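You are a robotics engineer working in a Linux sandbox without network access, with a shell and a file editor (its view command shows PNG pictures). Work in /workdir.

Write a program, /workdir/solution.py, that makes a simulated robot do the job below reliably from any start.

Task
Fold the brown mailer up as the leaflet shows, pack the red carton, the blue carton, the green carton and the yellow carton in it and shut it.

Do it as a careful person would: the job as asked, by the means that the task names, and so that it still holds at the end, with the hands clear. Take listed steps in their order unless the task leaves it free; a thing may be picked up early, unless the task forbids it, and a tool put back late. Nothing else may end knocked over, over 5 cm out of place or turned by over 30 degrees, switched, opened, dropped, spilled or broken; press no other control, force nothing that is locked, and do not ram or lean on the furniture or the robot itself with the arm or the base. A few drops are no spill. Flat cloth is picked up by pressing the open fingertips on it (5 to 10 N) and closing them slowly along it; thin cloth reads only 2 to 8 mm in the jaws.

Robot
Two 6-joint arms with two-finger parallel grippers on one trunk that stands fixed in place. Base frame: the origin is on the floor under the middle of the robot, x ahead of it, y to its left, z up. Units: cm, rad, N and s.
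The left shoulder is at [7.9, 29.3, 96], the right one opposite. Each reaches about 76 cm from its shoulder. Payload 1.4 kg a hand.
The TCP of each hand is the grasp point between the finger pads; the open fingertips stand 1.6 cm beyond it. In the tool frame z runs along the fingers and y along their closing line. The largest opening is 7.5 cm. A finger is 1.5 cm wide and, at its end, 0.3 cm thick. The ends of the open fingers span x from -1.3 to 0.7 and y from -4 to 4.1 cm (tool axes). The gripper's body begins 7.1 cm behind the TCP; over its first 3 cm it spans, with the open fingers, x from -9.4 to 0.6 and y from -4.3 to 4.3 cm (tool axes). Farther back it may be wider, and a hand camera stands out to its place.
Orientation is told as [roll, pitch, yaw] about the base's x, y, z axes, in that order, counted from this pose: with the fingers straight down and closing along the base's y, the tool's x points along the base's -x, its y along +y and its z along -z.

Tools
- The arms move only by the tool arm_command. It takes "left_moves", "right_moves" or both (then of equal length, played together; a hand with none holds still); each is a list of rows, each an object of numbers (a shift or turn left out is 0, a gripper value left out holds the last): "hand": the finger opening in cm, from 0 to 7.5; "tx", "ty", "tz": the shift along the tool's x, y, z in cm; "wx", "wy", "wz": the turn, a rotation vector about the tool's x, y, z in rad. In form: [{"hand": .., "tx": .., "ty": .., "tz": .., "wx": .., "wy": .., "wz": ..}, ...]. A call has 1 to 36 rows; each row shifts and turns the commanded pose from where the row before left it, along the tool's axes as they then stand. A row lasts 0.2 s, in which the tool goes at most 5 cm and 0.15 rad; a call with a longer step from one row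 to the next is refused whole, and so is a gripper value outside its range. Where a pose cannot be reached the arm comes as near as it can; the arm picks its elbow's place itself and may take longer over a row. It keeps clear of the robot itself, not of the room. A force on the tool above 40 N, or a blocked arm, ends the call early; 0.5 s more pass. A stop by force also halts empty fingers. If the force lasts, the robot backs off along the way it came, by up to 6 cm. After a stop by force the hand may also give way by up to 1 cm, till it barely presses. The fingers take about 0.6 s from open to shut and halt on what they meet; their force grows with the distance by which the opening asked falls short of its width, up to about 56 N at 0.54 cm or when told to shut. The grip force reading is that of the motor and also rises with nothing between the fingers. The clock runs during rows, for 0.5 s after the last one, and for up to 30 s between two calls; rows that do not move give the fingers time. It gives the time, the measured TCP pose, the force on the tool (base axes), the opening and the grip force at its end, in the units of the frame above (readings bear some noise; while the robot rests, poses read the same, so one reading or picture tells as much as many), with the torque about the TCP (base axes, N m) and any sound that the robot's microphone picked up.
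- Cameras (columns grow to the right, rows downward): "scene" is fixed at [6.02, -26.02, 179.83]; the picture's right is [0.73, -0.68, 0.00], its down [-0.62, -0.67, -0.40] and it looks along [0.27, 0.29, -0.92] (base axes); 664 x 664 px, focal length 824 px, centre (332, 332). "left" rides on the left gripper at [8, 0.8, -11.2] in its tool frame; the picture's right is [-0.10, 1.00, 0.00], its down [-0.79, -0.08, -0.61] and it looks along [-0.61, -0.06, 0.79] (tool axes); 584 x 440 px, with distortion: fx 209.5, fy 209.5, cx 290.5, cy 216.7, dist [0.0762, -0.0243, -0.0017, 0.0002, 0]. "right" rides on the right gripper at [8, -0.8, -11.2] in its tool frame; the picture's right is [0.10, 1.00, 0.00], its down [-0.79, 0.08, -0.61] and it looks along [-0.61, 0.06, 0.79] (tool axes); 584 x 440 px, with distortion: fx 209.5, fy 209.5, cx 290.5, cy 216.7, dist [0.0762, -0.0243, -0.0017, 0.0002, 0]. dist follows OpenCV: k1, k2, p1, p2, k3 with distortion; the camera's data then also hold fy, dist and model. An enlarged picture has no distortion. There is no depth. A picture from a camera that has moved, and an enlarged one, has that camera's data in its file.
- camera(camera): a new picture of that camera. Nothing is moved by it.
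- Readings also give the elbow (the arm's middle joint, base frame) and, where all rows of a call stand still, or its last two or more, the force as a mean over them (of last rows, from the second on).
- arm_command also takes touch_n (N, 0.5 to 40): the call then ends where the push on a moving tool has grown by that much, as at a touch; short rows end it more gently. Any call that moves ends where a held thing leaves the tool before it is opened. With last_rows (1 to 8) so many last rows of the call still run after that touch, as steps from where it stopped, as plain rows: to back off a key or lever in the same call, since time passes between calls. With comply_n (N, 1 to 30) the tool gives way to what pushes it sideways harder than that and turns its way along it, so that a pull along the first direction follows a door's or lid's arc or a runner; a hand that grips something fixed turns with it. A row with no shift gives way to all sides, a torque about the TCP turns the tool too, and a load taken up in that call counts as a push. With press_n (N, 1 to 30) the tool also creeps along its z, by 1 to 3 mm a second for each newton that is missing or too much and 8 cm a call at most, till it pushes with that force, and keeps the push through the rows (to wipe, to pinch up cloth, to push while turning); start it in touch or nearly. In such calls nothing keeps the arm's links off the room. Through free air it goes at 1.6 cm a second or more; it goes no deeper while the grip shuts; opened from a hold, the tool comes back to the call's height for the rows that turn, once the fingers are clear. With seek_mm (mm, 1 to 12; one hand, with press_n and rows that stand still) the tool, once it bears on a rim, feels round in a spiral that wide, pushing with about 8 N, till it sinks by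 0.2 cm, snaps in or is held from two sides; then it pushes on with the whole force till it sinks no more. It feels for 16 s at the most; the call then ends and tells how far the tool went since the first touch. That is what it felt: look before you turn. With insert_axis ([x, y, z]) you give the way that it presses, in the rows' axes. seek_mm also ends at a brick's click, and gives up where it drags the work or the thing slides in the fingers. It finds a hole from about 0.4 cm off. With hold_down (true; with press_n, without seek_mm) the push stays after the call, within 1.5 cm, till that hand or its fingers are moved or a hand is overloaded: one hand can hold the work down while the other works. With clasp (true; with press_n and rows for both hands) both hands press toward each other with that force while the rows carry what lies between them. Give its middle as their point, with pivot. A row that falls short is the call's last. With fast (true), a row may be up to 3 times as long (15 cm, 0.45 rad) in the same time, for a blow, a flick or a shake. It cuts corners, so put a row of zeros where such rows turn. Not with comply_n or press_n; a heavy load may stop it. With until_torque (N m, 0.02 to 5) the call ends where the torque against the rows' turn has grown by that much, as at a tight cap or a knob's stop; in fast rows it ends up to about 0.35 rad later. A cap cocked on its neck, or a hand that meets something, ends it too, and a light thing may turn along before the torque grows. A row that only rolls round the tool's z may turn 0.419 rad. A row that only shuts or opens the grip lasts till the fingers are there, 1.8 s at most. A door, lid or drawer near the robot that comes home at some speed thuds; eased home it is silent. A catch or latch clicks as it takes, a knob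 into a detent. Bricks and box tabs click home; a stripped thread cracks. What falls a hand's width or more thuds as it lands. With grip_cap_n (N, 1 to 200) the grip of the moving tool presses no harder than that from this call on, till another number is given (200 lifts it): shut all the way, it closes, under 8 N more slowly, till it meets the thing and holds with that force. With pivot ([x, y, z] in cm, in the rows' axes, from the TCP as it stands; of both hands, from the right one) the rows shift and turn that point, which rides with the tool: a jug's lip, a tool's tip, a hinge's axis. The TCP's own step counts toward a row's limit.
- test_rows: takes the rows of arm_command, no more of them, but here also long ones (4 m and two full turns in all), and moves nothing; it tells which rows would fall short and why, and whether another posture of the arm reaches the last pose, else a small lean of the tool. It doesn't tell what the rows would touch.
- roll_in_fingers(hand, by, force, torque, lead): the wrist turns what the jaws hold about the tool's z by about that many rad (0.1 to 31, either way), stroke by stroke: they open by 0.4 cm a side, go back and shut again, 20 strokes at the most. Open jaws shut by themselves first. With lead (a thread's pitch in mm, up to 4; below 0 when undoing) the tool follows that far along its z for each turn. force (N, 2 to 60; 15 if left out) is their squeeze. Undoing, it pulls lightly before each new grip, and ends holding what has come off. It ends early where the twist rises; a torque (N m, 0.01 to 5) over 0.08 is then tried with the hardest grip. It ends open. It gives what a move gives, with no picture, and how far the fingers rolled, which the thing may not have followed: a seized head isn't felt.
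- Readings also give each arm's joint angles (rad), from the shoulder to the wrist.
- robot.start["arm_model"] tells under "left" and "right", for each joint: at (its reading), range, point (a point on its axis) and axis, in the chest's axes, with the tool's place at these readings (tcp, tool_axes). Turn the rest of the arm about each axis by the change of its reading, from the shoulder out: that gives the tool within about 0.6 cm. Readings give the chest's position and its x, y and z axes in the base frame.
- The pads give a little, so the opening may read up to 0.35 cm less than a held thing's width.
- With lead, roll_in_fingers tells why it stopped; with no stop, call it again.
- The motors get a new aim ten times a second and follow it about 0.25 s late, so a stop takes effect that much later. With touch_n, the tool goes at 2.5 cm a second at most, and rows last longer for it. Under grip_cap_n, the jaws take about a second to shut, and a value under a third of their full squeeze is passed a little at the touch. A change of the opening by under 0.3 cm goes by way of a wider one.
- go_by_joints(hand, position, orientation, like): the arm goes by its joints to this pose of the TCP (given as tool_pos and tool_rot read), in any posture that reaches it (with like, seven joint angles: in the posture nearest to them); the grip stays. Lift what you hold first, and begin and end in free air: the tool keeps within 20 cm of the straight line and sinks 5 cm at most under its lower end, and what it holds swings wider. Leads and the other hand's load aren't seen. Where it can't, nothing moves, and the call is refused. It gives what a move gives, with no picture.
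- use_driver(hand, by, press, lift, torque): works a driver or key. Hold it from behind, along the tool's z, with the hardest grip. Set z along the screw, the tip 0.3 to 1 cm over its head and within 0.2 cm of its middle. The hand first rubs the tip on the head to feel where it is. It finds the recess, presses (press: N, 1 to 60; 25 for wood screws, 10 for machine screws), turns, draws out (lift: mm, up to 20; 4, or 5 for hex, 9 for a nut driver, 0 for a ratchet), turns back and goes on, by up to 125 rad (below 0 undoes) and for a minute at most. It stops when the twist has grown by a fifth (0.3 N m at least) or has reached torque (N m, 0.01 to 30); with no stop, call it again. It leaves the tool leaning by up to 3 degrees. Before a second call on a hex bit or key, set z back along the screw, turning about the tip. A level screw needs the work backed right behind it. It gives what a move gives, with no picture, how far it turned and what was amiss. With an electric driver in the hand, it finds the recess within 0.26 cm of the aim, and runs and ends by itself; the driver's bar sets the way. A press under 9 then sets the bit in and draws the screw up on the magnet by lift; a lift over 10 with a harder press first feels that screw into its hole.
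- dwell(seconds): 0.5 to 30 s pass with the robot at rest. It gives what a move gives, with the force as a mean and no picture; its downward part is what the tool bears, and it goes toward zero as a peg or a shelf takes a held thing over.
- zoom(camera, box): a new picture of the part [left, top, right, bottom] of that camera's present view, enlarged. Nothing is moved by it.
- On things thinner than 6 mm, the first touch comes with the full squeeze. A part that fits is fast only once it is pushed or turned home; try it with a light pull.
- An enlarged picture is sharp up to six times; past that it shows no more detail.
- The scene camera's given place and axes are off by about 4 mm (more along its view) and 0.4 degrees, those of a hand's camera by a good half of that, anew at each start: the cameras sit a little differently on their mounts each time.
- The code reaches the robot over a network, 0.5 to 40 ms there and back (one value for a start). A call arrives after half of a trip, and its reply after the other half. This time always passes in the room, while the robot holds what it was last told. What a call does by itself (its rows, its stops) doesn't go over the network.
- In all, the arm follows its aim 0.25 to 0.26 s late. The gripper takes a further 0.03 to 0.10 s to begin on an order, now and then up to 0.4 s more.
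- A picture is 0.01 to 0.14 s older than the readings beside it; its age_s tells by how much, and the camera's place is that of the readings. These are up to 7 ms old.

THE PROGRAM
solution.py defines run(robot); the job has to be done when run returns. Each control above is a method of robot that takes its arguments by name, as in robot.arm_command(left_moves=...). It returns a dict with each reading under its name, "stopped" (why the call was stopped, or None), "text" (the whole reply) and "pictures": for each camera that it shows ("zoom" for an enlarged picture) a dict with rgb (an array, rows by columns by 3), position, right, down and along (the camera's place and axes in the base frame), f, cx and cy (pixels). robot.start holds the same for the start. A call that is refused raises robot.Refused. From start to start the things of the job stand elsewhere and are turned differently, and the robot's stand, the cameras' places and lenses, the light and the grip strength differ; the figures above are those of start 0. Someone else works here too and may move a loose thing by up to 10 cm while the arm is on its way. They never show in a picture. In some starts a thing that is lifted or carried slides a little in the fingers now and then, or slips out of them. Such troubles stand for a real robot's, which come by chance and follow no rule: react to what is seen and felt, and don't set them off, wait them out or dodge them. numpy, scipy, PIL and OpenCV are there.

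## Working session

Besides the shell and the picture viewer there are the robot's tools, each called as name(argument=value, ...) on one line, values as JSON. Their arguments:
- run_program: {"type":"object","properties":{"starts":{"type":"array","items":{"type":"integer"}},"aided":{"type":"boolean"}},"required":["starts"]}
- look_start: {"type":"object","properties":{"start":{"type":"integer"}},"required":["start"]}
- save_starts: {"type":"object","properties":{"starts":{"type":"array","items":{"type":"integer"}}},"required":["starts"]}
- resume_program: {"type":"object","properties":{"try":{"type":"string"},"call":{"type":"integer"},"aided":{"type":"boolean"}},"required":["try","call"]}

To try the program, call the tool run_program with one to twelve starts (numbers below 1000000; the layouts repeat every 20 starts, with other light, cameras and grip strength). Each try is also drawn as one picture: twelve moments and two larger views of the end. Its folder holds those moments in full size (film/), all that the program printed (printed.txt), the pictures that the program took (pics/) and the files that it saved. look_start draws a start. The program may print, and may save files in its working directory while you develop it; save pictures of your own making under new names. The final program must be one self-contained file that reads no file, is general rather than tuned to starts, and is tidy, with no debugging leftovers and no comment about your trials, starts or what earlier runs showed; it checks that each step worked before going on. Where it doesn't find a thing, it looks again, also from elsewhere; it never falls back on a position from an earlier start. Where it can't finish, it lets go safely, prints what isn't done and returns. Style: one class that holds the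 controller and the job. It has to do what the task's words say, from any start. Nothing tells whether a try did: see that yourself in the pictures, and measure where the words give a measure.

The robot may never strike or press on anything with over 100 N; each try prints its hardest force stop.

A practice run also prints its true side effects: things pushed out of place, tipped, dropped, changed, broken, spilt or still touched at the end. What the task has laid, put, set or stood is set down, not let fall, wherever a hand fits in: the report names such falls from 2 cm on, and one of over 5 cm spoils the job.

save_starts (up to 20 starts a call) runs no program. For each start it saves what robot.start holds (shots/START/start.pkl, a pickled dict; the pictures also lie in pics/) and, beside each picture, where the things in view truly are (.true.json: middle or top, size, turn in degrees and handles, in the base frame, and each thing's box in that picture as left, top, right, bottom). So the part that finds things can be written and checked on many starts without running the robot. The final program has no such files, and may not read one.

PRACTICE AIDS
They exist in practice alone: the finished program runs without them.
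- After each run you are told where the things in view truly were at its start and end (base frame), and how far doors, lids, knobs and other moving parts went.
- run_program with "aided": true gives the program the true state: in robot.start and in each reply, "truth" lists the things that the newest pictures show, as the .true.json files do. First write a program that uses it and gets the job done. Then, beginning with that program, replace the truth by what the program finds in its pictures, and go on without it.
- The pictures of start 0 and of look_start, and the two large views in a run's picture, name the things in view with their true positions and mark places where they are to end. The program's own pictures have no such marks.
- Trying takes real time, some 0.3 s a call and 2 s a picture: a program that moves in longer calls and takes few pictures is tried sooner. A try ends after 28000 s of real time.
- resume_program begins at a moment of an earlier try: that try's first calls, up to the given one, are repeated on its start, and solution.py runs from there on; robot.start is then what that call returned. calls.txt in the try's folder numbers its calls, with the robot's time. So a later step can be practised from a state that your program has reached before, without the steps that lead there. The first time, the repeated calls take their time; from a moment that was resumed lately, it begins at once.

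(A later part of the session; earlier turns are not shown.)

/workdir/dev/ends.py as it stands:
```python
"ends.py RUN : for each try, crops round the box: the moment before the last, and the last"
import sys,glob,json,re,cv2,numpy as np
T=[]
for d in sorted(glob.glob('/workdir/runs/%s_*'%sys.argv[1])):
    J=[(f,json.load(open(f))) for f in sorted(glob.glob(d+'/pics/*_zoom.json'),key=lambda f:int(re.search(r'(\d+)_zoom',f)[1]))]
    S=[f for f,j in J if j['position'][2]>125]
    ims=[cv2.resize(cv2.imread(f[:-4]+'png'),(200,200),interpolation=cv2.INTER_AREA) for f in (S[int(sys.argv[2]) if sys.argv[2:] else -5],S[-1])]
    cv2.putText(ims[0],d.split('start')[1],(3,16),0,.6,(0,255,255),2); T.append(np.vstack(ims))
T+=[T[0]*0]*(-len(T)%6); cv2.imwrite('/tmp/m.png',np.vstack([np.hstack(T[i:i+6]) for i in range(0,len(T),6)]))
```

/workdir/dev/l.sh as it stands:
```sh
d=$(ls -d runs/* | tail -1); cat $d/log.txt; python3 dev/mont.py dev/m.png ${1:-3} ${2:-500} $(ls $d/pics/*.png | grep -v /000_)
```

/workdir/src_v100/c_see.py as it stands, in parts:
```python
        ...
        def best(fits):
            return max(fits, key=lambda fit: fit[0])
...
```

run_program(starts=[280,281,282,283,284,285,286,287,288,289])

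```text
start 280: the program ran to its end; ended at 1087 s after 745 calls; force stops 0; side effects: none; picture: runs/100_start280/film.png
truly, at the start (base frame, cm): brown mailer middle [23.4, 1.6, 74.1], turned -111.0 degrees; red carton middle [45.8, 15.9, 75.0], turned -175.0 degrees; brown mailer inside top [23.8, 1.4, 74.3], turned -111.0 degrees; blue carton middle [39.7, -17.5, 75.0], turned -94.0 degrees; green carton middle [49.7, 22.9, 75.0], turned 155.0 degrees; yellow carton middle [50.1, -17.6, 75.0], turned -53.0 degrees; brown mailer left wall top middle [28.7, 15.3, 74.1], turned to -0.0 degrees (shut 90.0, open 0.0); brown mailer left outer wall middle [27.6, 12.4, 74.1], turned to -0.0 degrees (shut 90.0, open 0.0); brown mailer left inner wall middle [29.8, 18.1, 74.1], turned to -0.0 degrees (shut 90.0, open 0.0); brown mailer left back ear middle [34.5, 8.8, 74.1], turned to 0.0 degrees (shut 90.0, open 0.0); brown mailer left front ear middle [20.1, 14.4, 74.1], turned to -0.0 degrees (shut 90.0, open 0.0); brown mailer left lid wing middle [41.6, 4.9, 74.1], turned to 0.0 degrees (shut 90.0, open 0.0); brown mailer back wall middle [30.8, -1.3, 74.1], turned to -0.0 degrees (shut 90.0, open 0.0); brown mailer front wall middle [16.1, 4.4, 74.1], turned to 0.0 degrees (shut 90.0, open 0.0); brown mailer lid middle [38.0, -4.1, 74.1], turned to -0.0 degrees (shut 90.0, open 0.0); brown mailer tuck flap middle [44.9, -6.8, 74.1], turned to -0.0 degrees (shut 90.0, open 0.0)
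truly, at the end (base frame, cm): brown mailer middle [33.3, 0.8, 74.1], turned -89.0 degrees; brown mailer inside top [33.7, 0.8, 74.3], turned -89.0 degrees; blue carton middle [36.6, -2.5, 75.3], turned 92.0 degrees; yellow carton middle [31.8, -2.5, 75.3], turned -87.0 degrees; brown mailer right wall top middle [33.5, -7.8, 79.7], turned to 80.7 degrees (shut 90.0, open 0.0); brown mailer left wall top middle [33.1, 9.3, 79.7], turned to 81.1 degrees (shut 90.0, open 0.0); brown mailer right outer wall middle [33.5, -8.1, 76.9], turned to 89.6 degrees (shut 90.0, open 0.0); brown mailer left outer wall middle [33.1, 9.6, 76.9], turned to 89.5 degrees (shut 90.0, open 0.0); brown mailer right front ear middle [30.4, -7.8, 76.9], turned to 89.4 degrees (shut 90.0, open 0.0); brown mailer right inner wall middle [33.5, -7.4, 77.1], turned to 98.5 degrees (shut 90.0, open 0.0); brown mailer left inner wall middle [33.1, 8.9, 77.1], turned to 98.0 degrees (shut 90.0, open 0.0); brown mailer left back ear middle [36.0, 9.3, 76.7], turned to 89.5 degrees (shut 90.0, open 0.0); brown mailer left front ear middle [30.0, 9.2, 76.9], turned to 89.4 degrees (shut 90.0, open 0.0); brown mailer right back ear middle [36.4, -7.7, 76.7], turned to 89.5 degrees (shut 90.0, open 0.0); brown mailer right lid wing middle [33.6, -6.8, 77.4], turned to 94.4 degrees (shut 90.0, open 0.0); brown mailer left lid wing middle [33.2, 8.3, 77.4], turned to 94.0 degrees (shut 90.0, open 0.0)
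truly, parts that move: brown mailer left wall top turns from 90 (shut) to 0 (open) degrees: -0 at the start, -1 to 98.9 on the way, 81.1 at the end; brown mailer left outer wall turns from 90 (shut) to 0 (open) degrees: -0 at the start, -0.4 to 90.5 on the way, 89.5 at the end; brown mailer left inner wall turns from 90 (shut) to 0 (open) degrees: -0 at the start, -0 to 112.3 on the way, 98 at the end; brown mailer left back ear turns from 90 (shut) to 0 (open) degrees: 0 at the start, -41.7 to 147.8 on the way, 89.5 at the end; brown mailer left front ear turns from 90 (shut) to 0 (open) degrees: -0 at the start, -30.6 to 150.6 on the way, 89.4 at the end; brown mailer left lid wing turns from 90 (shut) to 0 (open) degrees: 0 at the start, -1.3 to 163.9 on the way, 94 at the end; brown mailer back wall turns from 90 (shut) to 0 (open) degrees: -0 at the start, -0.1 to 151.2 on the way, 91.4 at the end; brown mailer front wall turns from 90 (shut) to 0 (open) degrees: 0 at the start, 0 to 149.4 on the way, 86 at the end
The mailer is folded, packed and shut.

start 281: the program ran to its end; ended at 1045 s after 689 calls; force stops 0; side effects: none; picture: runs/100_start281/film.png
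truly, at the start (base frame, cm): brown mailer middle [37.9, 5.3, 74.1], turned -81.0 degrees; red carton middle [59.8, 25.9, 75.0], turned -102.0 degrees; brown mailer inside top [38.3, 5.3, 74.3], turned -81.0 degrees; blue carton middle [51.1, -10.8, 75.0], turned -111.0 degrees; green carton middle [66.2, 14.7, 75.0], turned -64.0 degrees; yellow carton middle [58.8, -12.0, 75.0], turned 82.0 degrees; brown mailer left outer wall middle [36.0, 16.7, 74.1], turned to -0.0 degrees (shut 90.0, open 0.0); brown mailer left wall top middle [35.4, 19.8, 74.1], turned to -0.0 degrees (shut 90.0, open 0.0); brown mailer left inner wall middle [35.0, 22.7, 74.1], turned to -0.0 degrees (shut 90.0, open 0.0); brown mailer left front ear middle [28.4, 14.6, 74.1], turned to -0.0 degrees (shut 90.0, open 0.0); brown mailer left back ear middle [43.8, 17.1, 74.1], turned to 0.0 degrees (shut 90.0, open 0.0); brown mailer front wall middle [30.1, 4.0, 74.1], turned to 0.0 degrees (shut 90.0, open 0.0); brown mailer back wall middle [45.7, 6.6, 74.1], turned to -0.0 degrees (shut 90.0, open 0.0); brown mailer left lid wing middle [51.8, 17.4, 74.1], turned to 0.0 degrees (shut 90.0, open 0.0); brown mailer lid middle [53.3, 7.9, 74.1], turned to -0.0 degrees (shut 90.0, open 0.0); brown mailer right outer wall middle [39.8, -6.2, 74.1], turned to -0.0 degrees (shut 90.0, open 0.0)
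truly, at the end (base frame, cm): brown mailer middle [38.1, 1.9, 74.1], turned -87.0 degrees; brown mailer inside top [38.5, 1.9, 74.3], turned -87.0 degrees; blue carton middle [41.0, -1.2, 75.9], turned -85.0 degrees; green carton middle [37.1, 5.4, 75.3], turned -88.0 degrees; yellow carton middle [36.9, -1.4, 75.3], turned 93.0 degrees; brown mailer right wall top middle [38.5, -6.6, 79.7], turned to 80.7 degrees (shut 90.0, open 0.0); brown mailer left wall top middle [37.8, 10.4, 79.7], turned to 79.7 degrees (shut 90.0, open 0.0); brown mailer right outer wall middle [38.5, -6.9, 76.9], turned to 89.6 degrees (shut 90.0, open 0.0); brown mailer right front ear middle [35.4, -6.7, 76.9], turned to 89.4 degrees (shut 90.0, open 0.0); brown mailer right inner wall middle [38.5, -6.2, 77.1], turned to 98.5 degrees (shut 90.0, open 0.0); brown mailer left outer wall middle [37.7, 10.7, 76.9], turned to 89.6 degrees (shut 90.0, open 0.0); brown mailer right lid wing middle [38.5, -5.7, 77.4], turned to 93.3 degrees (shut 90.0, open 0.0); brown mailer right back ear middle [41.4, -6.5, 76.7], turned to 89.5 degrees (shut 90.0, open 0.0); brown mailer left inner wall middle [37.8, 10.0, 77.1], turned to 99.4 degrees (shut 90.0, open 0.0); brown mailer left back ear middle [40.6, 10.5, 76.7], turned to 89.5 degrees (shut 90.0, open 0.0); brown mailer left front ear middle [34.6, 10.3, 76.9], turned to 89.4 degrees (shut 90.0, open 0.0)
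truly, parts that move: brown mailer left outer wall turns from 90 (shut) to 0 (open) degrees: -0 at the start, -0 to 90.5 on the way, 89.6 at the end; brown mailer left wall top turns from 90 (shut) to 0 (open) degrees: -0 at the start, -0 to 98.5 on the way, 79.7 at the end; brown mailer left inner wall turns from 90 (shut) to 0 (open) degrees: -0 at the start, -0 to 110.6 on the way, 99.4 at the end; brown mailer left front ear turns from 90 (shut) to 0 (open) degrees: -0 at the start, -31.7 to 144.3 on the way, 89.4 at the end; brown mailer left back ear turns from 90 (shut) to 0 (open) degrees: 0 at the start, -4.2 to 137.3 on the way, 89.5 at the end; brown mailer front wall turns from 90 (shut) to 0 (open) degrees: 0 at the start, 0 to 149.4 on the way, 85.3 at the end; brown mailer back wall turns from 90 (shut) to 0 (open) degrees: -0 at the start, -0.1 to 149.3 on the way, 91.4 at the end; brown mailer left lid wing turns from 90 (shut) to 0 (open) degrees: 0 at the start, 0 to 165.8 on the way, 94.7 at the end
The mailer is folded, packed and shut.

start 282: the program ran to its end; ended at 923 s after 647 calls; force stops 0; side effects: none; picture: runs/100_start282/film.png
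truly, at the start (base frame, cm): brown mailer middle [39.9, 1.2, 74.1], turned -101.0 degrees; red carton middle [65.7, 11.1, 75.0], turned -68.0 degrees; brown mailer inside top [40.3, 1.2, 74.3], turned -101.0 degrees; blue carton middle [55.6, -19.8, 75.0], turned -169.0 degrees; green carton middle [53.4, 17.8, 75.0], turned 142.0 degrees; yellow carton middle [64.8, -20.6, 75.0], turned -136.0 degrees; brown mailer left inner wall middle [43.2, 18.6, 74.1], turned to -0.0 degrees (shut 90.0, open 0.0); brown mailer right inner wall middle [36.7, -16.1, 74.1], turned to -0.0 degrees (shut 90.0, open 0.0); brown mailer left front ear middle [34.3, 13.2, 74.1], turned to -0.0 degrees (shut 90.0, open 0.0); brown mailer left wall top middle [42.6, 15.7, 74.1], turned to -0.0 degrees (shut 90.0, open 0.0); brown mailer right wall top middle [37.2, -13.2, 74.1], turned to -0.0 degrees (shut 90.0, open 0.0)
truly, at the end (base frame, cm): brown mailer middle [37.1, 1.0, 74.1], turned -89.0 degrees; red carton middle [39.6, 4.4, 75.9], turned -90.0 degrees; brown mailer inside top [37.5, 1.0, 74.3], turned -89.0 degrees; blue carton middle [40.5, -2.0, 75.3], turned -88.0 degrees; green carton middle [35.7, 4.3, 75.3], turned 90.0 degrees; yellow carton middle [36.2, -2.2, 75.3], turned -87.0 degrees; brown mailer right wall top middle [37.3, -7.5, 79.7], turned to 80.9 degrees (shut 90.0, open 0.0); brown mailer left wall top middle [36.9, 9.5, 79.7], turned to 80.9 degrees (shut 90.0, open 0.0); brown mailer right outer wall middle [37.3, -7.9, 76.9], turned to 89.6 degrees (shut 90.0, open 0.0); brown mailer left outer wall middle [36.9, 9.8, 76.9], turned to 89.6 degrees (shut 90.0, open 0.0); brown mailer right front ear middle [34.2, -7.6, 76.9], turned to 89.4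 degrees (shut 90.0, open 0.0); brown mailer right inner wall middle [37.3, -7.1, 77.1], turned to 98.2 degrees (shut 90.0, open 0.0); brown mailer right lid wing middle [37.3, -6.7, 77.4], turned to 90.1 degrees (shut 90.0, open 0.0); brown mailer right back ear middle [40.2, -7.4, 76.7], turned to 89.5 degrees (shut 90.0, open 0.0); brown mailer left inner wall middle [36.9, 9.1, 77.1], turned to 98.3 degrees (shut 90.0, open 0.0); brown mailer left back ear middle [39.7, 9.6, 76.7], turned to 89.5 degrees (shut 90.0, open 0.0)
truly, parts that move: brown mailer left inner wall turns from 90 (shut) to 0 (open) degrees: -0 at the start, -0 to 110.3 on the way, 98.3 at the end; brown mailer right inner wall turns from 90 (shut) to 0 (open) degrees: -0 at the start, -0 to 111.4 on the way, 98.2 at the end; brown mailer left front ear turns from 90 (shut) to 0 (open) degrees: -0 at the start, -30.3 to 145.3 on the way, 89.4 at the end; brown mailer left wall top turns from 90 (shut) to 0 (open) degrees: -0 at the start, -0 to 98.3 on the way, 80.9 at the end; brown mailer right wall top turns from 90 (shut) to 0 (open) degrees: -0 at the start, -1 to 98.9 on the way, 80.9 at the end; brown mailer left outer wall turns from 90 (shut) to 0 (open) degrees: -0 at the start, -0 to 90.5 on the way, 89.6 at the end; brown mailer front wall turns from 90 (shut) to 0 (open) degrees: 0 at the start, 0 to 149.3 on the way, 85.3 at the end; brown mailer right outer wall turns from 90 (shut) to 0 (open) degrees: -0 at the start, -0.1 to 90.5 on the way, 89.6 at the end
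The mailer is folded, packed and shut.

start 283: the program ran to its end; ended at 956 s after 642 calls; force stops 0; side effects: none; picture: runs/100_start283/film.png
truly, at the start (base frame, cm): brown mailer middle [33.4, 13.6, 74.1], turned -90.0 degrees; red carton middle [42.4, 36.0, 75.0], turned 20.0 degrees; brown mailer inside top [33.8, 13.6, 74.3], turned -90.0 degrees; blue carton middle [49.9, -8.8, 75.0], turned -11.0 degrees; green carton middle [50.6, 34.1, 75.0], turned 70.0 degrees; yellow carton middle [55.6, -0.5, 75.0], turned 110.0 degrees; brown mailer left inner wall middle [33.3, 31.3, 74.1], turned to -0.0 degrees (shut 90.0, open 0.0); brown mailer left wall top middle [33.3, 28.3, 74.1], turned to -0.0 degrees (shut 90.0, open 0.0); brown mailer left outer wall middle [33.3, 25.2, 74.1], turned to -0.0 degrees (shut 90.0, open 0.0); brown mailer left front ear middle [25.6, 24.3, 74.1], turned to -0.0 degrees (shut 90.0, open 0.0); brown mailer left back ear middle [41.1, 24.4, 74.1], turned to 0.0 degrees (shut 90.0, open 0.0); brown mailer left lid wing middle [49.0, 23.4, 74.1], turned to 0.0 degrees (shut 90.0, open 0.0); brown mailer front wall middle [25.5, 13.6, 74.1], turned to 0.0 degrees (shut 90.0, open 0.0); brown mailer back wall middle [41.3, 13.6, 74.1], turned to -0.0 degrees (shut 90.0, open 0.0); brown mailer lid middle [49.0, 13.7, 74.1], turned to -0.0 degrees (shut 90.0, open 0.0); brown mailer right front ear middle [25.7, 2.8, 74.1], turned to -0.0 degrees (shut 90.0, open 0.0)
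truly, at the end (base frame, cm): brown mailer middle [37.0, 6.7, 74.1], turned -87.0 degrees; red carton middle [40.0, 10.2, 75.3], turned -88.0 degrees; brown mailer inside top [37.4, 6.7, 74.3], turned -87.0 degrees; blue carton middle [40.5, 3.3, 75.3], turned -87.0 degrees; green carton middle [35.7, 10.4, 75.3], turned -86.0 degrees; yellow carton middle [36.1, 3.8, 75.3], turned 95.0 degrees; brown mailer right wall top middle [37.5, -1.8, 79.7], turned to 81.8 degrees (shut 90.0, open 0.0); brown mailer left wall top middle [36.5, 15.2, 79.7], turned to 80.3 degrees (shut 90.0, open 0.0); brown mailer right outer wall middle [37.5, -2.2, 76.9], turned to 89.5 degrees (shut 90.0, open 0.0); brown mailer right front ear middle [34.5, -2.0, 76.9], turned to 89.4 degrees (shut 90.0, open 0.0); brown mailer left outer wall middle [36.5, 15.5, 76.9], turned to 89.6 degrees (shut 90.0, open 0.0); brown mailer right inner wall middle [37.5, -1.5, 77.1], turned to 97.4 degrees (shut 90.0, open 0.0); brown mailer right lid wing middle [37.5, -0.9, 77.4], turned to 93.0 degrees (shut 90.0, open 0.0); brown mailer left back ear middle [39.4, 15.3, 76.7], turned to 89.5 degrees (shut 90.0, open 0.0); brown mailer right back ear middle [40.4, -1.7, 76.7], turned to 89.5 degrees (shut 90.0, open 0.0); brown mailer left inner wall middle [36.6, 14.8, 77.1], turned to 98.8 degrees (shut 90.0, open 0.0)
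truly, parts that move: brown mailer left inner wall turns from 90 (shut) to 0 (open) degrees: -0 at the start, -0 to 110.6 on the way, 98.8 at the end; brown mailer left wall top turns from 90 (shut) to 0 (open) degrees: -0 at the start, -0 to 98.6 on the way, 80.3 at the end; brown mailer left outer wall turns from 90 (shut) to 0 (open) degrees: -0 at the start, -0 to 90.5 on the way, 89.6 at the end; brown mailer left front ear turns from 90 (shut) to 0 (open) degrees: -0 at the start, -32.7 to 146.5 on the way, 89.4 at the end; brown mailer left back ear turns from 90 (shut) to 0 (open) degrees: 0 at the start, -20.9 to 141.8 on the way, 89.5 at the end; brown mailer left lid wing turns from 90 (shut) to 0 (open) degrees: 0 at the start, 0 to 162.1 on the way, 92.8 at the end; brown mailer front wall turns from 90 (shut) to 0 (open) degrees: 0 at the start, 0 to 149.7 on the way, 87.5 at the end; brown mailer back wall turns from 90 (shut) to 0 (open) degrees: -0 at the start, -0.1 to 152.2 on the way, 91.4 at the end
The mailer is folded, packed and shut.

start 284: the program ran to its end; ended at 1088 s after 741 calls; force stops 0; side effects: none; picture: runs/100_start284/film.png
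truly, at the start (base frame, cm): brown mailer middle [30.6, 5.4, 74.1], turned -69.0 degrees; red carton middle [32.4, 26.9, 75.0], turned 143.0 degrees; brown mailer inside top [31.0, 5.6, 74.3], turned -69.0 degrees; blue carton middle [42.4, -15.6, 75.0], turned -40.0 degrees; green carton middle [46.8, 29.3, 75.0], turned 56.0 degrees; yellow carton middle [54.5, -10.2, 75.0], turned 56.0 degrees; brown mailer right wall top middle [35.9, -8.3, 74.1], turned to -0.0 degrees (shut 90.0, open 0.0); brown mailer right outer wall middle [34.8, -5.4, 74.1], turned to -0.0 degrees (shut 90.0, open 0.0); brown mailer left back ear middle [34.1, 18.2, 74.1], turned to 0.0 degrees (shut 90.0, open 0.0); brown mailer right inner wall middle [37.0, -11.1, 74.1], turned to -0.0 degrees (shut 90.0, open 0.0); brown mailer right front ear middle [27.2, -7.4, 74.1], turned to -0.0 degrees (shut 90.0, open 0.0); brown mailer left wall top middle [25.4, 19.1, 74.1], turned to -0.0 degrees (shut 90.0, open 0.0); brown mailer left lid wing middle [41.8, 20.1, 74.1], turned to 0.0 degrees (shut 90.0, open 0.0); brown mailer left outer wall middle [26.5, 16.2, 74.1], turned to -0.0 degrees (shut 90.0, open 0.0); brown mailer left inner wall middle [24.3, 21.9, 74.1], turned to 0.0 degrees (shut 90.0, open 0.0); brown mailer right back ear middle [41.7, -1.8, 74.1], turned to 0.0 degrees (shut 90.0, open 0.0)
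truly, at the end (base frame, cm): brown mailer middle [37.6, -0.3, 74.1], turned -91.0 degrees; red carton middle [40.9, 2.9, 75.3], turned 89.0 degrees; brown mailer inside top [38.0, -0.4, 74.3], turned -91.0 degrees; blue carton middle [40.6, -3.9, 75.3], turned 91.0 degrees; green carton middle [36.3, 3.1, 75.3], turned -93.0 degrees; yellow carton middle [35.9, -3.4, 75.3], turned 90.0 degrees; brown mailer right wall top middle [37.5, -8.9, 79.7], turned to 79.9 degrees (shut 90.0, open 0.0); brown mailer left wall top middle [37.7, 8.2, 79.7], turned to 80.6 degrees (shut 90.0, open 0.0); brown mailer right outer wall middle [37.5, -9.2, 76.9], turned to 89.6 degrees (shut 90.0, open 0.0); brown mailer left outer wall middle [37.7, 8.5, 76.9], turned to 89.6 degrees (shut 90.0, open 0.0); brown mailer right inner wall middle [37.5, -8.5, 77.1], turned to 99.2 degrees (shut 90.0, open 0.0); brown mailer left front ear middle [34.6, 8.2, 76.9], turned to 89.4 degrees (shut 90.0, open 0.0); brown mailer left inner wall middle [37.7, 7.8, 77.1], turned to 98.6 degrees (shut 90.0, open 0.0); brown mailer right front ear middle [34.3, -8.8, 76.9], turned to 89.4 degrees (shut 90.0, open 0.0); brown mailer right back ear middle [40.3, -8.9, 76.7], turned to 89.5 degrees (shut 90.0, open 0.0); brown mailer left back ear middle [40.6, 8.1, 76.7], turned to 89.5 degrees (shut 90.0, open 0.0)
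truly, parts that move: brown mailer right wall top turns from 90 (shut) to 0 (open) degrees: -0 at the start, -0 to 97.2 on the way, 79.9 at the end; brown mailer right outer wall turns from 90 (shut) to 0 (open) degrees: -0 at the start, -0 to 90.5 on the way, 89.6 at the end; brown mailer left back ear turns from 90 (shut) to 0 (open) degrees: 0 at the start, -48 to 142.9 on the way, 89.5 at the end; brown mailer right inner wall turns from 90 (shut) to 0 (open) degrees: -0 at the start, -0 to 112.7 on the way, 99.2 at the end; brown mailer right front ear turns from 90 (shut) to 0 (open) degrees: -0 at the start, -30.8 to 147.9 on the way, 89.4 at the end; brown mailer left wall top turns from 90 (shut) to 0 (open) degrees: -0 at the start, -0.8 to 98.6 on the way, 80.6 at the end; brown mailer left lid wing turns from 90 (shut) to 0 (open) degrees: 0 at the start, -0.5 to 164.2 on the way, 94.2 at the end; brown mailer left outer wall turns from 90 (shut) to 0 (open) degrees: -0 at the start, -0.2 to 90.5 on the way, 89.6 at the end
The mailer is folded, packed and shut.

start 285: the program ran to its end; ended at 955 s after 662 calls; force stops 0; side effects: none; picture: runs/100_start285/film.png
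truly, at the start (base frame, cm): brown mailer middle [28.4, 12.2, 74.1], turned -108.0 degrees; red carton middle [43.8, 31.5, 75.0], turned 138.0 degrees; brown mailer inside top [28.8, 12.1, 74.3], turned -108.0 degrees; blue carton middle [54.0, -16.3, 75.0], turned 176.0 degrees; green carton middle [52.7, 26.7, 75.0], turned -38.0 degrees; yellow carton middle [39.6, -14.4, 75.0], turned -95.0 degrees; brown mailer left inner wall middle [34.0, 29.0, 74.1], turned to -0.0 degrees (shut 90.0, open 0.0); brown mailer left wall top middle [33.0, 26.1, 74.1], turned to -0.0 degrees (shut 90.0, open 0.0); brown mailer left front ear middle [24.4, 24.8, 74.1], turned to -0.0 degrees (shut 90.0, open 0.0); brown mailer left outer wall middle [32.1, 23.2, 74.1], turned to -0.0 degrees (shut 90.0, open 0.0); brown mailer right inner wall middle [22.8, -4.6, 74.1], turned to -0.0 degrees (shut 90.0, open 0.0)
truly, at the end (base frame, cm): brown mailer middle [37.2, 0.9, 74.1], turned -87.0 degrees; red carton middle [40.3, 4.1, 75.3], turned 93.0 degrees; brown mailer inside top [37.6, 0.9, 74.3], turned -87.0 degrees; blue carton middle [40.6, -2.7, 75.3], turned -88.0 degrees; yellow carton middle [35.9, -2.6, 75.3], turned -87.0 degrees; brown mailer left wall top middle [36.8, 9.4, 79.7], turned to 79.8 degrees (shut 90.0, open 0.0); brown mailer right wall top middle [37.5, -7.6, 79.7], turned to 80.3 degrees (shut 90.0, open 0.0); brown mailer left outer wall middle [36.8, 9.7, 76.9], turned to 89.6 degrees (shut 90.0, open 0.0); brown mailer right outer wall middle [37.6, -8.0, 76.9], turned to 89.6 degrees (shut 90.0, open 0.0); brown mailer right front ear middle [34.4, -7.8, 77.0], turned to 89.4 degrees (shut 90.0, open 0.0); brown mailer left back ear middle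 [39.6, 9.5, 76.7], turned to 89.5 degrees (shut 90.0, open 0.0); brown mailer left inner wall middle [36.8, 9.0, 77.1], turned to 99.4 degrees (shut 90.0, open 0.0); brown mailer right inner wall middle [37.5, -7.3, 77.1], turned to 98.8 degrees (shut 90.0, open 0.0); brown mailer left front ear middle [33.6, 9.2, 77.0], turned to 89.4 degrees (shut 90.0, open 0.0); brown mailer left lid wing middle [36.9, 8.4, 77.4], turned to 94.0 degrees (shut 90.0, open 0.0); brown mailer right back ear middle [40.4, -7.5, 76.7], turned to 89.5 degrees (shut 90.0, open 0.0)
truly, parts that move: brown mailer left inner wall turns from 90 (shut) to 0 (open) degrees: -0 at the start, -0 to 113 on the way, 99.4 at the end; brown mailer left wall top turns from 90 (shut) to 0 (open) degrees: -0 at the start, -0 to 99.3 on the way, 79.8 at the end; brown mailer left front ear turns from 90 (shut) to 0 (open) degrees: -0 at the start, -37.7 to 142.1 on the way, 89.4 at the end; brown mailer left outer wall turns from 90 (shut) to 0 (open) degrees: -0 at the start, -0 to 90.5 on the way, 89.6 at the end; brown mailer right inner wall turns from 90 (shut) to 0 (open) degrees: -0 at the start, -0 to 110.7 on the way, 98.8 at the end; brown mailer left back ear turns from 90 (shut) to 0 (open) degrees: 0 at the start, -10.6 to 143 on the way, 89.5 at the end; brown mailer front wall turns from 90 (shut) to 0 (open) degrees: 0 at the start, 0 to 151 on the way, 84.4 at the end; brown mailer left lid wing turns from 90 (shut) to 0 (open) degrees: 0 at the start, 0 to 164 on the way, 94 at the end
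moving the yellow carton: the hand does not see the yellow carton clearly
The mailer is folded, packed and shut.

start 286: the program ran to its end; ended at 972 s after 658 calls; force stops 0; side effects: none; picture: runs/100_start286/film.png
truly, at the start (base frame, cm): brown mailer middle [32.4, 2.1, 74.1], turned -100.0 degrees; red carton middle [44.3, 18.9, 75.0], turned -96.0 degrees; brown mailer inside top [32.8, 2.0, 74.3], turned -100.0 degrees; blue carton middle [42.2, -16.4, 75.0], turned -178.0 degrees; green carton middle [54.6, 18.0, 75.0], turned -107.0 degrees; yellow carton middle [53.7, -17.7, 75.0], turned 48.0 degrees; brown mailer right outer wall middle [30.4, -9.4, 74.1], turned to -0.0 degrees (shut 90.0, open 0.0); brown mailer right wall top middle [29.9, -12.4, 74.1], turned to -0.0 degrees (shut 90.0, open 0.0); brown mailer right inner wall middle [29.4, -15.4, 74.1], turned to -0.0 degrees (shut 90.0, open 0.0); brown mailer right back ear middle [38.2, -9.8, 74.1], turned to 0.0 degrees (shut 90.0, open 0.0); brown mailer right front ear middle [22.9, -7.2, 74.1], turned to -0.0 degrees (shut 90.0, open 0.0); brown mailer back wall middle [40.2, 0.7, 74.1], turned to -0.0 degrees (shut 90.0, open 0.0); brown mailer right lid wing middle [46.2, -10.1, 74.1], turned to 0.0 degrees (shut 90.0, open 0.0); brown mailer front wall middle [24.6, 3.4, 74.1], turned to 0.0 degrees (shut 90.0, open 0.0); brown mailer lid middle [47.8, -0.5, 74.1], turned to -0.0 degrees (shut 90.0, open 0.0); brown mailer left outer wall middle [34.3, 13.5, 74.1], turned to -0.0 degrees (shut 90.0, open 0.0)
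truly, at the end (base frame, cm): brown mailer middle [36.3, 1.1, 74.1], turned -86.0 degrees; red carton middle [39.2, 4.9, 75.3], turned -86.0 degrees; brown mailer inside top [36.7, 1.2, 74.3], turned -86.0 degrees; blue carton middle [39.7, -2.1, 75.3], turned -86.0 degrees; yellow carton middle [35.1, -2.5, 75.3], turned 94.0 degrees; brown mailer left wall top middle [35.8, 9.6, 79.7], turned to 81.9 degrees (shut 90.0, open 0.0); brown mailer right wall top middle [36.9, -7.4, 79.7], turned to 81.1 degrees (shut 90.0, open 0.0); brown mailer left outer wall middle [35.7, 10.0, 76.9], turned to 89.5 degrees (shut 90.0, open 0.0); brown mailer right outer wall middle [36.9, -7.7, 76.9], turned to 89.5 degrees (shut 90.0, open 0.0); brown mailer right front ear middle [33.8, -7.6, 76.9], turned to 89.4 degrees (shut 90.0, open 0.0); brown mailer left back ear middle [38.6, 9.8, 76.7], turned to 89.5 degrees (shut 90.0, open 0.0); brown mailer left inner wall middle [35.8, 9.3, 77.1], turned to 97.3 degrees (shut 90.0, open 0.0); brown mailer right inner wall middle [36.9, -7.0, 77.1], turned to 98.1 degrees (shut 90.0, open 0.0); brown mailer left lid wing middle [35.9, 8.7, 77.4], turned to 93.2 degrees (shut 90.0, open 0.0); brown mailer left front ear middle [32.7, 9.4, 76.9], turned to 89.4 degrees (shut 90.0, open 0.0); brown mailer right lid wing middle [36.9, -6.5, 77.4], turned to 92.5 degrees (shut 90.0, open 0.0)
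truly, parts that move: brown mailer right outer wall turns from 90 (shut) to 0 (open) degrees: -0 at the start, -0.2 to 90.5 on the way, 89.5 at the end; brown mailer right wall top turns from 90 (shut) to 0 (open) degrees: -0 at the start, -1 to 98.9 on the way, 81.1 at the end; brown mailer right inner wall turns from 90 (shut) to 0 (open) degrees: -0 at the start, -0 to 112.3 on the way, 98.1 at the end; brown mailer right back ear turns from 90 (shut) to 0 (open) degrees: 0 at the start, -49.3 to 141.2 on the way, 89.5 at the end; brown mailer right front ear turns from 90 (shut) to 0 (open) degrees: -0 at the start, -45.4 to 144.6 on the way, 89.4 at the end; brown mailer back wall turns from 90 (shut) to 0 (open) degrees: -0 at the start, -0 to 153.9 on the way, 91.4 at the end; brown mailer right lid wing turns from 90 (shut) to 0 (open) degrees: 0 at the start, -1.3 to 161.3 on the way, 92.5 at the end; brown mailer front wall turns from 90 (shut) to 0 (open) degrees: 0 at the start, 0 to 152.9 on the way, 86.1 at the end
The mailer is folded, packed and shut.

start 287: the program ran to its end; ended at 997 s after 670 calls; force stops 0; side effects: none; picture: runs/100_start287/film.png
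truly, at the start (base frame, cm): brown mailer middle [33.9, -9.4, 74.1], turned -103.0 degrees; red carton middle [32.7, 15.1, 75.0], turned 103.0 degrees; brown mailer inside top [34.3, -9.5, 74.3], turned -103.0 degrees; blue carton middle [39.7, -30.4, 75.0], turned 135.0 degrees; green carton middle [54.3, 12.8, 75.0], turned 170.0 degrees; yellow carton middle [51.2, -30.7, 75.0], turned 10.0 degrees; brown mailer right outer wall middle [31.3, -20.7, 74.1], turned to -0.0 degrees (shut 90.0, open 0.0); brown mailer right back ear middle [39.0, -21.6, 74.1], turned to 0.0 degrees (shut 90.0, open 0.0); brown mailer right wall top middle [30.6, -23.7, 74.1], turned to -0.0 degrees (shut 90.0, open 0.0); brown mailer right inner wall middle [29.9, -26.6, 74.1], turned to -0.0 degrees (shut 90.0, open 0.0); brown mailer left front ear middle [28.8, 2.8, 74.1], turned to -0.0 degrees (shut 90.0, open 0.0); brown mailer right front ear middle [23.9, -18.1, 74.1], turned to -0.0 degrees (shut 90.0, open 0.0); brown mailer back wall middle [41.6, -11.2, 74.1], turned to -0.0 degrees (shut 90.0, open 0.0); brown mailer left outer wall middle [36.5, 1.9, 74.1], turned to -0.0 degrees (shut 90.0, open 0.0); brown mailer right lid wing middle [47.0, -22.4, 74.1], turned to 0.0 degrees (shut 90.0, open 0.0); brown mailer left wall top middle [37.2, 4.9, 74.1], turned to -0.0 degrees (shut 90.0, open 0.0)
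truly, at the end (base frame, cm): brown mailer middle [37.3, -1.2, 74.1], turned -90.0 degrees; red carton middle [40.5, 2.2, 75.3], turned 90.0 degrees; brown mailer inside top [37.7, -1.2, 74.3], turned -90.0 degrees; blue carton middle [40.5, -4.7, 75.3], turned -89.0 degrees; green carton middle [35.9, 2.0, 75.3], turned 91.0 degrees; yellow carton middle [36.3, -4.7, 75.3], turned 91.0 degrees; brown mailer left wall top middle [37.2, 7.3, 79.7], turned to 80.5 degrees (shut 90.0, open 0.0); brown mailer right wall top middle [37.3, -9.8, 79.7], turned to 80.9 degrees (shut 90.0, open 0.0); brown mailer left outer wall middle [37.2, 7.6, 76.9], turned to 89.6 degrees (shut 90.0, open 0.0); brown mailer right outer wall middle [37.3, -10.1, 76.9], turned to 89.6 degrees (shut 90.0, open 0.0); brown mailer left front ear middle [34.1, 7.3, 76.9], turned to 89.4 degrees (shut 90.0, open 0.0); brown mailer left inner wall middle [37.2, 6.9, 77.1], turned to 98.6 degrees (shut 90.0, open 0.0); brown mailer left back ear middle [40.1, 7.3, 76.7], turned to 89.5 degrees (shut 90.0, open 0.0); brown mailer left lid wing middle [37.3, 6.4, 77.4], turned to 92.7 degrees (shut 90.0, open 0.0); brown mailer right inner wall middle [37.3, -9.4, 77.1], turned to 98.3 degrees (shut 90.0, open 0.0); brown mailer right front ear middle [34.2, -9.8, 76.9], turned to 89.4 degrees (shut 90.0, open 0.0)
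truly, parts that move: brown mailer right outer wall turns from 90 (shut) to 0 (open) degrees: -0 at the start, -0 to 90.5 on the way, 89.6 at the end; brown mailer right back ear turns from 90 (shut) to 0 (open) degrees: 0 at the start, -18.2 to 144.2 on the way, 89.5 at the end; brown mailer right wall top turns from 90 (shut) to 0 (open) degrees: -0 at the start, -0 to 99.2 on the way, 80.9 at the end; brown mailer right inner wall turns from 90 (shut) to 0 (open) degrees: -0 at the start, -0 to 112 on the way, 98.3 at the end; brown mailer left front ear turns from 90 (shut) to 0 (open) degrees: -0 at the start, -30.5 to 145.6 on the way, 89.4 at the end; brown mailer right front ear turns from 90 (shut) to 0 (open) degrees: -0 at the start, -30.5 to 145 on the way, 89.4 at the end; brown mailer back wall turns from 90 (shut) to 0 (open) degrees: -0 at the start, -0.1 to 150.8 on the way, 91.4 at the end; brown mailer left outer wall turns from 90 (shut) to 0 (open) degrees: -0 at the start, -0 to 90.5 on the way, 89.6 at the end
The mailer is folded, packed and shut.

start 288: the program ran to its end; ended at 1031 s after 699 calls; force stops 0; side effects: none; picture: runs/100_start288/film.png
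truly, at the start (base frame, cm): brown mailer middle [29.9, 7.9, 74.1], turned -100.0 degrees; red carton middle [50.1, 27.5, 75.0], turned -148.0 degrees; brown mailer inside top [30.3, 7.9, 74.3], turned -100.0 degrees; blue carton middle [42.4, -10.4, 75.0], turned 145.0 degrees; green carton middle [59.4, 37.2, 75.0], turned -179.0 degrees; yellow carton middle [53.3, -9.3, 75.0], turned -28.0 degrees; brown mailer left inner wall middle [32.8, 25.4, 74.1], turned to -0.0 degrees (shut 90.0, open 0.0); brown mailer left wall top middle [32.3, 22.4, 74.1], turned to -0.0 degrees (shut 90.0, open 0.0); brown mailer right inner wall middle [26.9, -9.5, 74.1], turned to -0.0 degrees (shut 90.0, open 0.0); brown mailer left front ear middle [24.0, 19.8, 74.1], turned to -0.0 degrees (shut 90.0, open 0.0); brown mailer left outer wall middle [31.8, 19.4, 74.1], turned to -0.0 degrees (shut 90.0, open 0.0)
truly, at the end (base frame, cm): brown mailer middle [37.1, 4.1, 74.1], turned -89.0 degrees; red carton middle [40.3, 7.6, 75.3], turned 92.0 degrees; brown mailer inside top [37.5, 4.1, 74.3], turned -89.0 degrees; blue carton middle [40.4, 0.7, 75.3], turned 91.0 degrees; green carton middle [35.9, 7.5, 75.3], turned 91.0 degrees; yellow carton middle [36.1, 0.8, 75.3], turned 92.0 degrees; brown mailer right wall top middle [37.3, -4.4, 79.7], turned to 81.0 degrees (shut 90.0, open 0.0); brown mailer left wall top middle [36.9, 12.6, 79.7], turned to 80.5 degrees (shut 90.0, open 0.0); brown mailer right outer wall middle [37.3, -4.7, 76.9], turned to 89.5 degrees (shut 90.0, open 0.0); brown mailer left outer wall middle [36.9, 13.0, 76.9], turned to 89.6 degrees (shut 90.0, open 0.0); brown mailer right front ear middle [34.2, -4.4, 76.9], turned to 89.4 degrees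 (shut 90.0, open 0.0); brown mailer right inner wall middle [37.3, -4.0, 77.1], turned to 98.1 degrees (shut 90.0, open 0.0); brown mailer right back ear middle [40.1, -4.3, 76.7], turned to 89.5 degrees (shut 90.0, open 0.0); brown mailer right lid wing middle [37.3, -3.4, 77.4], turned to 94.2 degrees (shut 90.0, open 0.0); brown mailer left inner wall middle [36.9, 12.3, 77.1], turned to 98.7 degrees (shut 90.0, open 0.0); brown mailer left back ear middle [39.8, 12.7, 76.7], turned to 89.5 degrees (shut 90.0, open 0.0)
truly, parts that move: brown mailer left inner wall turns from 90 (shut) to 0 (open) degrees: -0 at the start, -0 to 111 on the way, 98.7 at the end; brown mailer left wall top turns from 90 (shut) to 0 (open) degrees: -0 at the start, -0 to 98.3 on the way, 80.5 at the end; brown mailer right inner wall turns from 90 (shut) to 0 (open) degrees: -0 at the start, -0 to 110.8 on the way, 98.1 at the end; brown mailer left front ear turns from 90 (shut) to 0 (open) degrees: -0 at the start, -27.8 to 148.2 on the way, 89.4 at the end; brown mailer left outer wall turns from 90 (shut) to 0 (open) degrees: -0 at the start, -0 to 90.5 on the way, 89.6 at the end; brown mailer left back ear turns from 90 (shut) to 0 (open) degrees: 0 at the start, -18.9 to 148.2 on the way, 89.5 at the end; brown mailer front wall turns from 90 (shut) to 0 (open) degrees: 0 at the start, 0 to 148.6 on the way, 85.9 at the end; brown mailer left lid wing turns from 90 (shut) to 0 (open) degrees: 0 at the start, 0 to 161.9 on the way, 92.7 at the end
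The mailer is folded, packed and shut.

start 289: the program ran to its end; ended at 1001 s after 665 calls; force stops 0; side effects: none; picture: runs/100_start289/film.png
truly, at the start (base frame, cm): brown mailer middle [35.4, 0.9, 74.1], turned -77.0 degrees; red carton middle [47.5, 28.6, 75.0], turned -169.0 degrees; brown mailer inside top [35.8, 1.0, 74.3], turned -77.0 degrees; blue carton middle [51.2, -15.0, 75.0], turned 146.0 degrees; green carton middle [56.9, 19.4, 75.0], turned 52.0 degrees; yellow carton middle [59.5, -12.0, 75.0], turned -178.0 degrees; brown mailer right front ear middle [30.3, -11.3, 74.1], turned to -0.0 degrees (shut 90.0, open 0.0); brown mailer right outer wall middle [38.1, -10.4, 74.1], turned to -0.0 degrees (shut 90.0, open 0.0); brown mailer right wall top middle [38.8, -13.4, 74.1], turned to -0.0 degrees (shut 90.0, open 0.0); brown mailer right inner wall middle [39.4, -16.3, 74.1], turned to -0.0 degrees (shut 90.0, open 0.0); brown mailer front wall middle [27.8, -0.9, 74.1], turned to 0.0 degrees (shut 90.0, open 0.0); brown mailer right back ear middle [45.4, -7.8, 74.1], turned to 0.0 degrees (shut 90.0, open 0.0); brown mailer back wall middle [43.2, 2.7, 74.1], turned to -0.0 degrees (shut 90.0, open 0.0); brown mailer left front ear middle [25.5, 9.6, 74.1], turned to -0.0 degrees (shut 90.0, open 0.0); brown mailer right lid wing middle [52.9, -5.0, 74.1], turned to 0.0 degrees (shut 90.0, open 0.0); brown mailer left outer wall middle [32.8, 12.2, 74.1], turned to -0.0 degrees (shut 90.0, open 0.0)
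truly, at the end (base frame, cm): brown mailer middle [37.0, 1.1, 74.1], turned -88.0 degrees; red carton middle [40.0, 4.6, 75.3], turned 93.0 degrees; brown mailer inside top [37.4, 1.1, 74.3], turned -88.0 degrees; blue carton middle [40.4, -2.1, 75.3], turned -88.0 degrees; yellow carton middle [35.9, -2.2, 75.3], turned -87.0 degrees; brown mailer right wall top middle [37.3, -7.4, 79.7], turned to 81.2 degrees (shut 90.0, open 0.0); brown mailer left wall top middle [36.7, 9.6, 79.7], turned to 80.0 degrees (shut 90.0, open 0.0); brown mailer right outer wall middle [37.4, -7.8, 76.9], turned to 89.5 degrees (shut 90.0, open 0.0); brown mailer right front ear middle [34.2, -7.5, 76.9], turned to 89.4 degrees (shut 90.0, open 0.0); brown mailer left outer wall middle [36.7, 9.9, 76.9], turned to 89.6 degrees (shut 90.0, open 0.0); brown mailer right inner wall middle [37.3, -7.1, 77.1], turned to 98.0 degrees (shut 90.0, open 0.0); brown mailer right lid wing middle [37.4, -6.5, 77.4], turned to 93.9 degrees (shut 90.0, open 0.0); brown mailer left inner wall middle [36.7, 9.2, 77.1], turned to 99.2 degrees (shut 90.0, open 0.0); brown mailer left back ear middle [39.6, 9.7, 76.7], turned to 89.5 degrees (shut 90.0, open 0.0); brown mailer right back ear middle [40.2, -7.3, 76.7], turned to 89.5 degrees (shut 90.0, open 0.0); brown mailer left front ear middle [33.6, 9.5, 76.9], turned to 89.4 degrees (shut 90.0, open 0.0)
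truly, parts that move: brown mailer right front ear turns from 90 (shut) to 0 (open) degrees: -0 at the start, -31.3 to 144.5 on the way, 89.4 at the end; brown mailer right outer wall turns from 90 (shut) to 0 (open) degrees: -0 at the start, -0.2 to 90.5 on the way, 89.5 at the end; brown mailer right wall top turns from 90 (shut) to 0 (open) degrees: -0 at the start, -1 to 99 on the way, 81.2 at the end; brown mailer right inner wall turns from 90 (shut) to 0 (open) degrees: -0 at the start, -0 to 111 on the way, 98 at the end; brown mailer front wall turns from 90 (shut) to 0 (open) degrees: 0 at the start, 0 to 149.4 on the way, 85.6 at the end; brown mailer right back ear turns from 90 (shut) to 0 (open) degrees: 0 at the start, -33.3 to 147 on the way, 89.5 at the end; brown mailer back wall turns from 90 (shut) to 0 (open) degrees: -0 at the start, -0.1 to 149.6 on the way, 91.4 at the end; brown mailer left front ear turns from 90 (shut) to 0 (open) degrees: -0 at the start, -31.3 to 146 on the way, 89.4 at the end
The mailer is folded, packed and shut.
```

```bash
cd /workdir; cat dev/packed.py; python3 dev/packed.py 100; cp /tmp/m.png /tmp/m1.png; python3 dev/ends.py 100
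```

```text
"packed.py RUN... : true places of packed cartons in the box frame"
from rec import *
A=[]
for p in sys.argv[1:]:
  for d in sorted(glob.glob('/workdir/runs/%s_*'%p)):
    try: T=thaw(pickle.load(open(d+'/state_7.pkl','rb')))['T']
    except Exception as e: continue
    o,R=frame(T['box']); out=[]
    for c in COLOURS:
        t=T['cartons'][c]; u,v,z=(t['centre']-o)@R; y=(t['yaw']-T['box'][2])%180-90
        end=abs(v)+3.1*cos(y)+1.6*abs(sin(y)); out.append('%s %5.1f %5.2f %3.0f end %.2f%s'%(c[0],u,v,y,end,'*' if end>7.1 else ' ')); A.append((abs(v),end))
    print(d[-12:].rjust(12),' | '.join(out))
print(np.mean(A,0),np.std(A,0),np.min(A,0),np.max(A,0))
numpy/_core/fromnumeric.py:3860: RuntimeWarning: Mean of empty slice.
  return _methods._mean(a, axis=axis, dtype=dtype,
numpy/_core/_methods.py:144: RuntimeWarning: invalid value encountered in scalar divide
  ret = ret.dtype.type(ret / rcount)
numpy/_core/_methods.py:222: RuntimeWarning: Degrees of freedom <= 0 for slice
  ret = _var(a, axis=axis, dtype=dtype, out=out, ddof=ddof,
numpy/_core/_methods.py:180: RuntimeWarning: invalid value encountered in divide
  arrmean = um.true_divide(arrmean, div, out=arrmean,
numpy/_core/_methods.py:214: RuntimeWarning: invalid value encountered in scalar divide
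  ret = ret.dtype.type(ret / rcount)
Traceback (most recent call last):
  File "/workdir/dev/packed.py", line 13, in <module>
    print(np.mean(A,0),np.std(A,0),np.min(A,0),np.max(A,0))
                                   ~~~~~~^^^^^
ValueError: zero-size array to reduction operation minimum which has no identity
```

View /tmp/m1.png

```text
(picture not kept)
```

View /tmp/m.png

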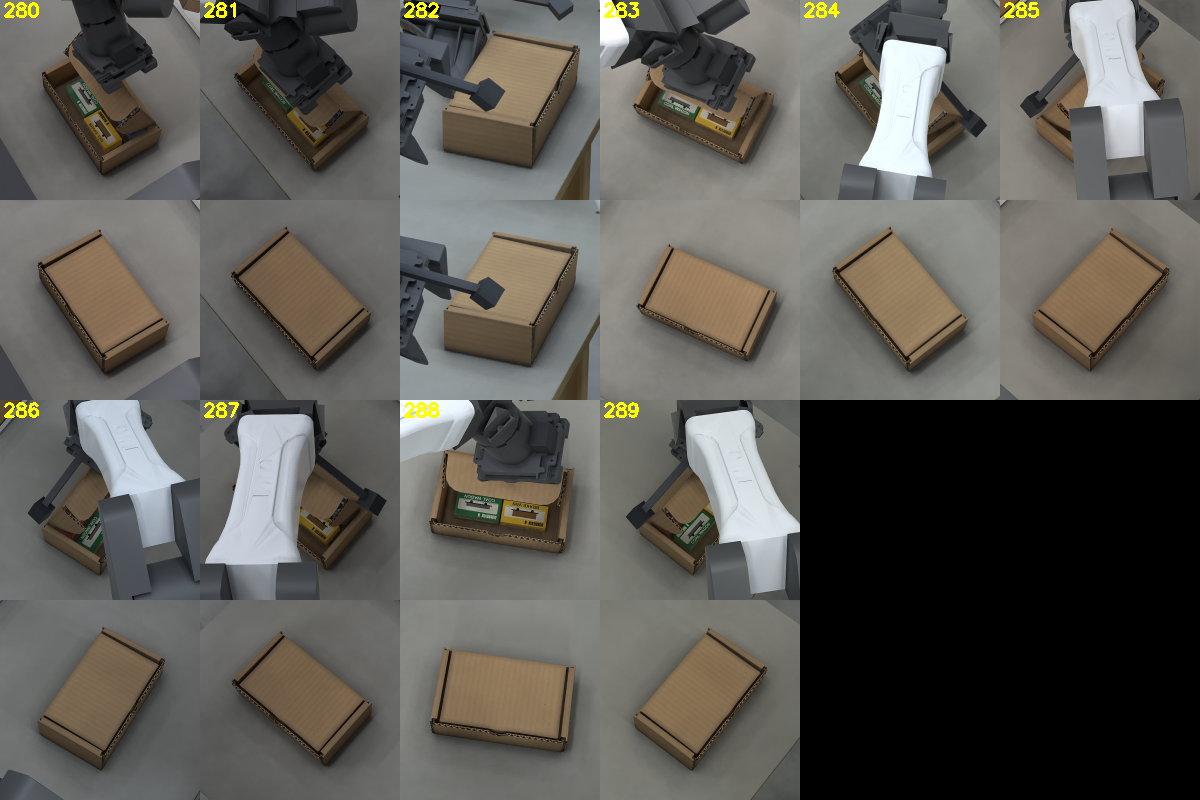

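```bash
cd /workdir && cat dev/ends.py; ls runs/100_start281/pics | sed -n '1,4p;200,204p'; ls runs/100_start281/pics | wc -l; cat > dev/contents.py <<'E'
import sys,glob,cv2,numpy as np
T=[]
for d in sorted(glob.glob('/workdir/runs/%s_*'%sys.argv[1])):
    F=sorted(glob.glob(d+'/pics/*.png')+glob.glob(d+'/pics/*.jpg')); F=F[-48:-6]; best=None
    for f in F:
        im=cv2.imread(f); h,s,v=cv2.split(cv2.cvtColor(im,cv2.COLOR_BGR2HSV)); h=h.astype(int)*2
        n=[((abs((h-a+180)%360-180)<w)&(s>m)&(v>45)).mean() for a,w,m in ((0,10,150),(218,22,110),(145,25,110),(45,8,190))]
        if best is None or min(n)>best[0]: best=min(n),im,f
    im=best[1]; k=250/max(im.shape[:2]); im=cv2.resize(im,None,fx=k,fy=k,interpolation=cv2.INTER_AREA); t=np.zeros((250,250,3),'u1'); t[:im.shape[0],:im.shape[1]]=im[:250,:250]
    cv2.putText(t,d[-3:]+' '+best[2].split('/')[-1][:4],(2,16),0,.55,(0,255,255),2); T.append(t)
T+=[T[0]*0]*(-len(T)%5); cv2.imwrite('/tmp/m.png',np.vstack([np.hstack(T[i:i+5]) for i in range(0,len(T),5)]))
E
python3 dev/contents.py 100
```

```text
"ends.py RUN : for each try, crops round the box: the moment before the last, and the last"
import sys,glob,json,re,cv2,numpy as np
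T=[]
for d in sorted(glob.glob('/workdir/runs/%s_*'%sys.argv[1])):
    J=[(f,json.load(open(f))) for f in sorted(glob.glob(d+'/pics/*_zoom.json'),key=lambda f:int(re.search(r'(\d+)_zoom',f)[1]))]
    S=[f for f,j in J if j['position'][2]>125]
    ims=[cv2.resize(cv2.imread(f[:-4]+'png'),(200,200),interpolation=cv2.INTER_AREA) for f in (S[int(sys.argv[2]) if sys.argv[2:] else -5],S[-1])]
    cv2.putText(ims[0],d.split('start')[1],(3,16),0,.6,(0,255,255),2); T.append(np.vstack(ims))
T+=[T[0]*0]*(-len(T)%6); cv2.imwrite('/tmp/m.png',np.vstack([np.hstack(T[i:i+6]) for i in range(0,len(T),6)]))
000_left.json
000_left.png
000_right.json
000_right.png
333_zoom.png
361_zoom.json
361_zoom.png
362_zoom.json
362_zoom.png
402
```

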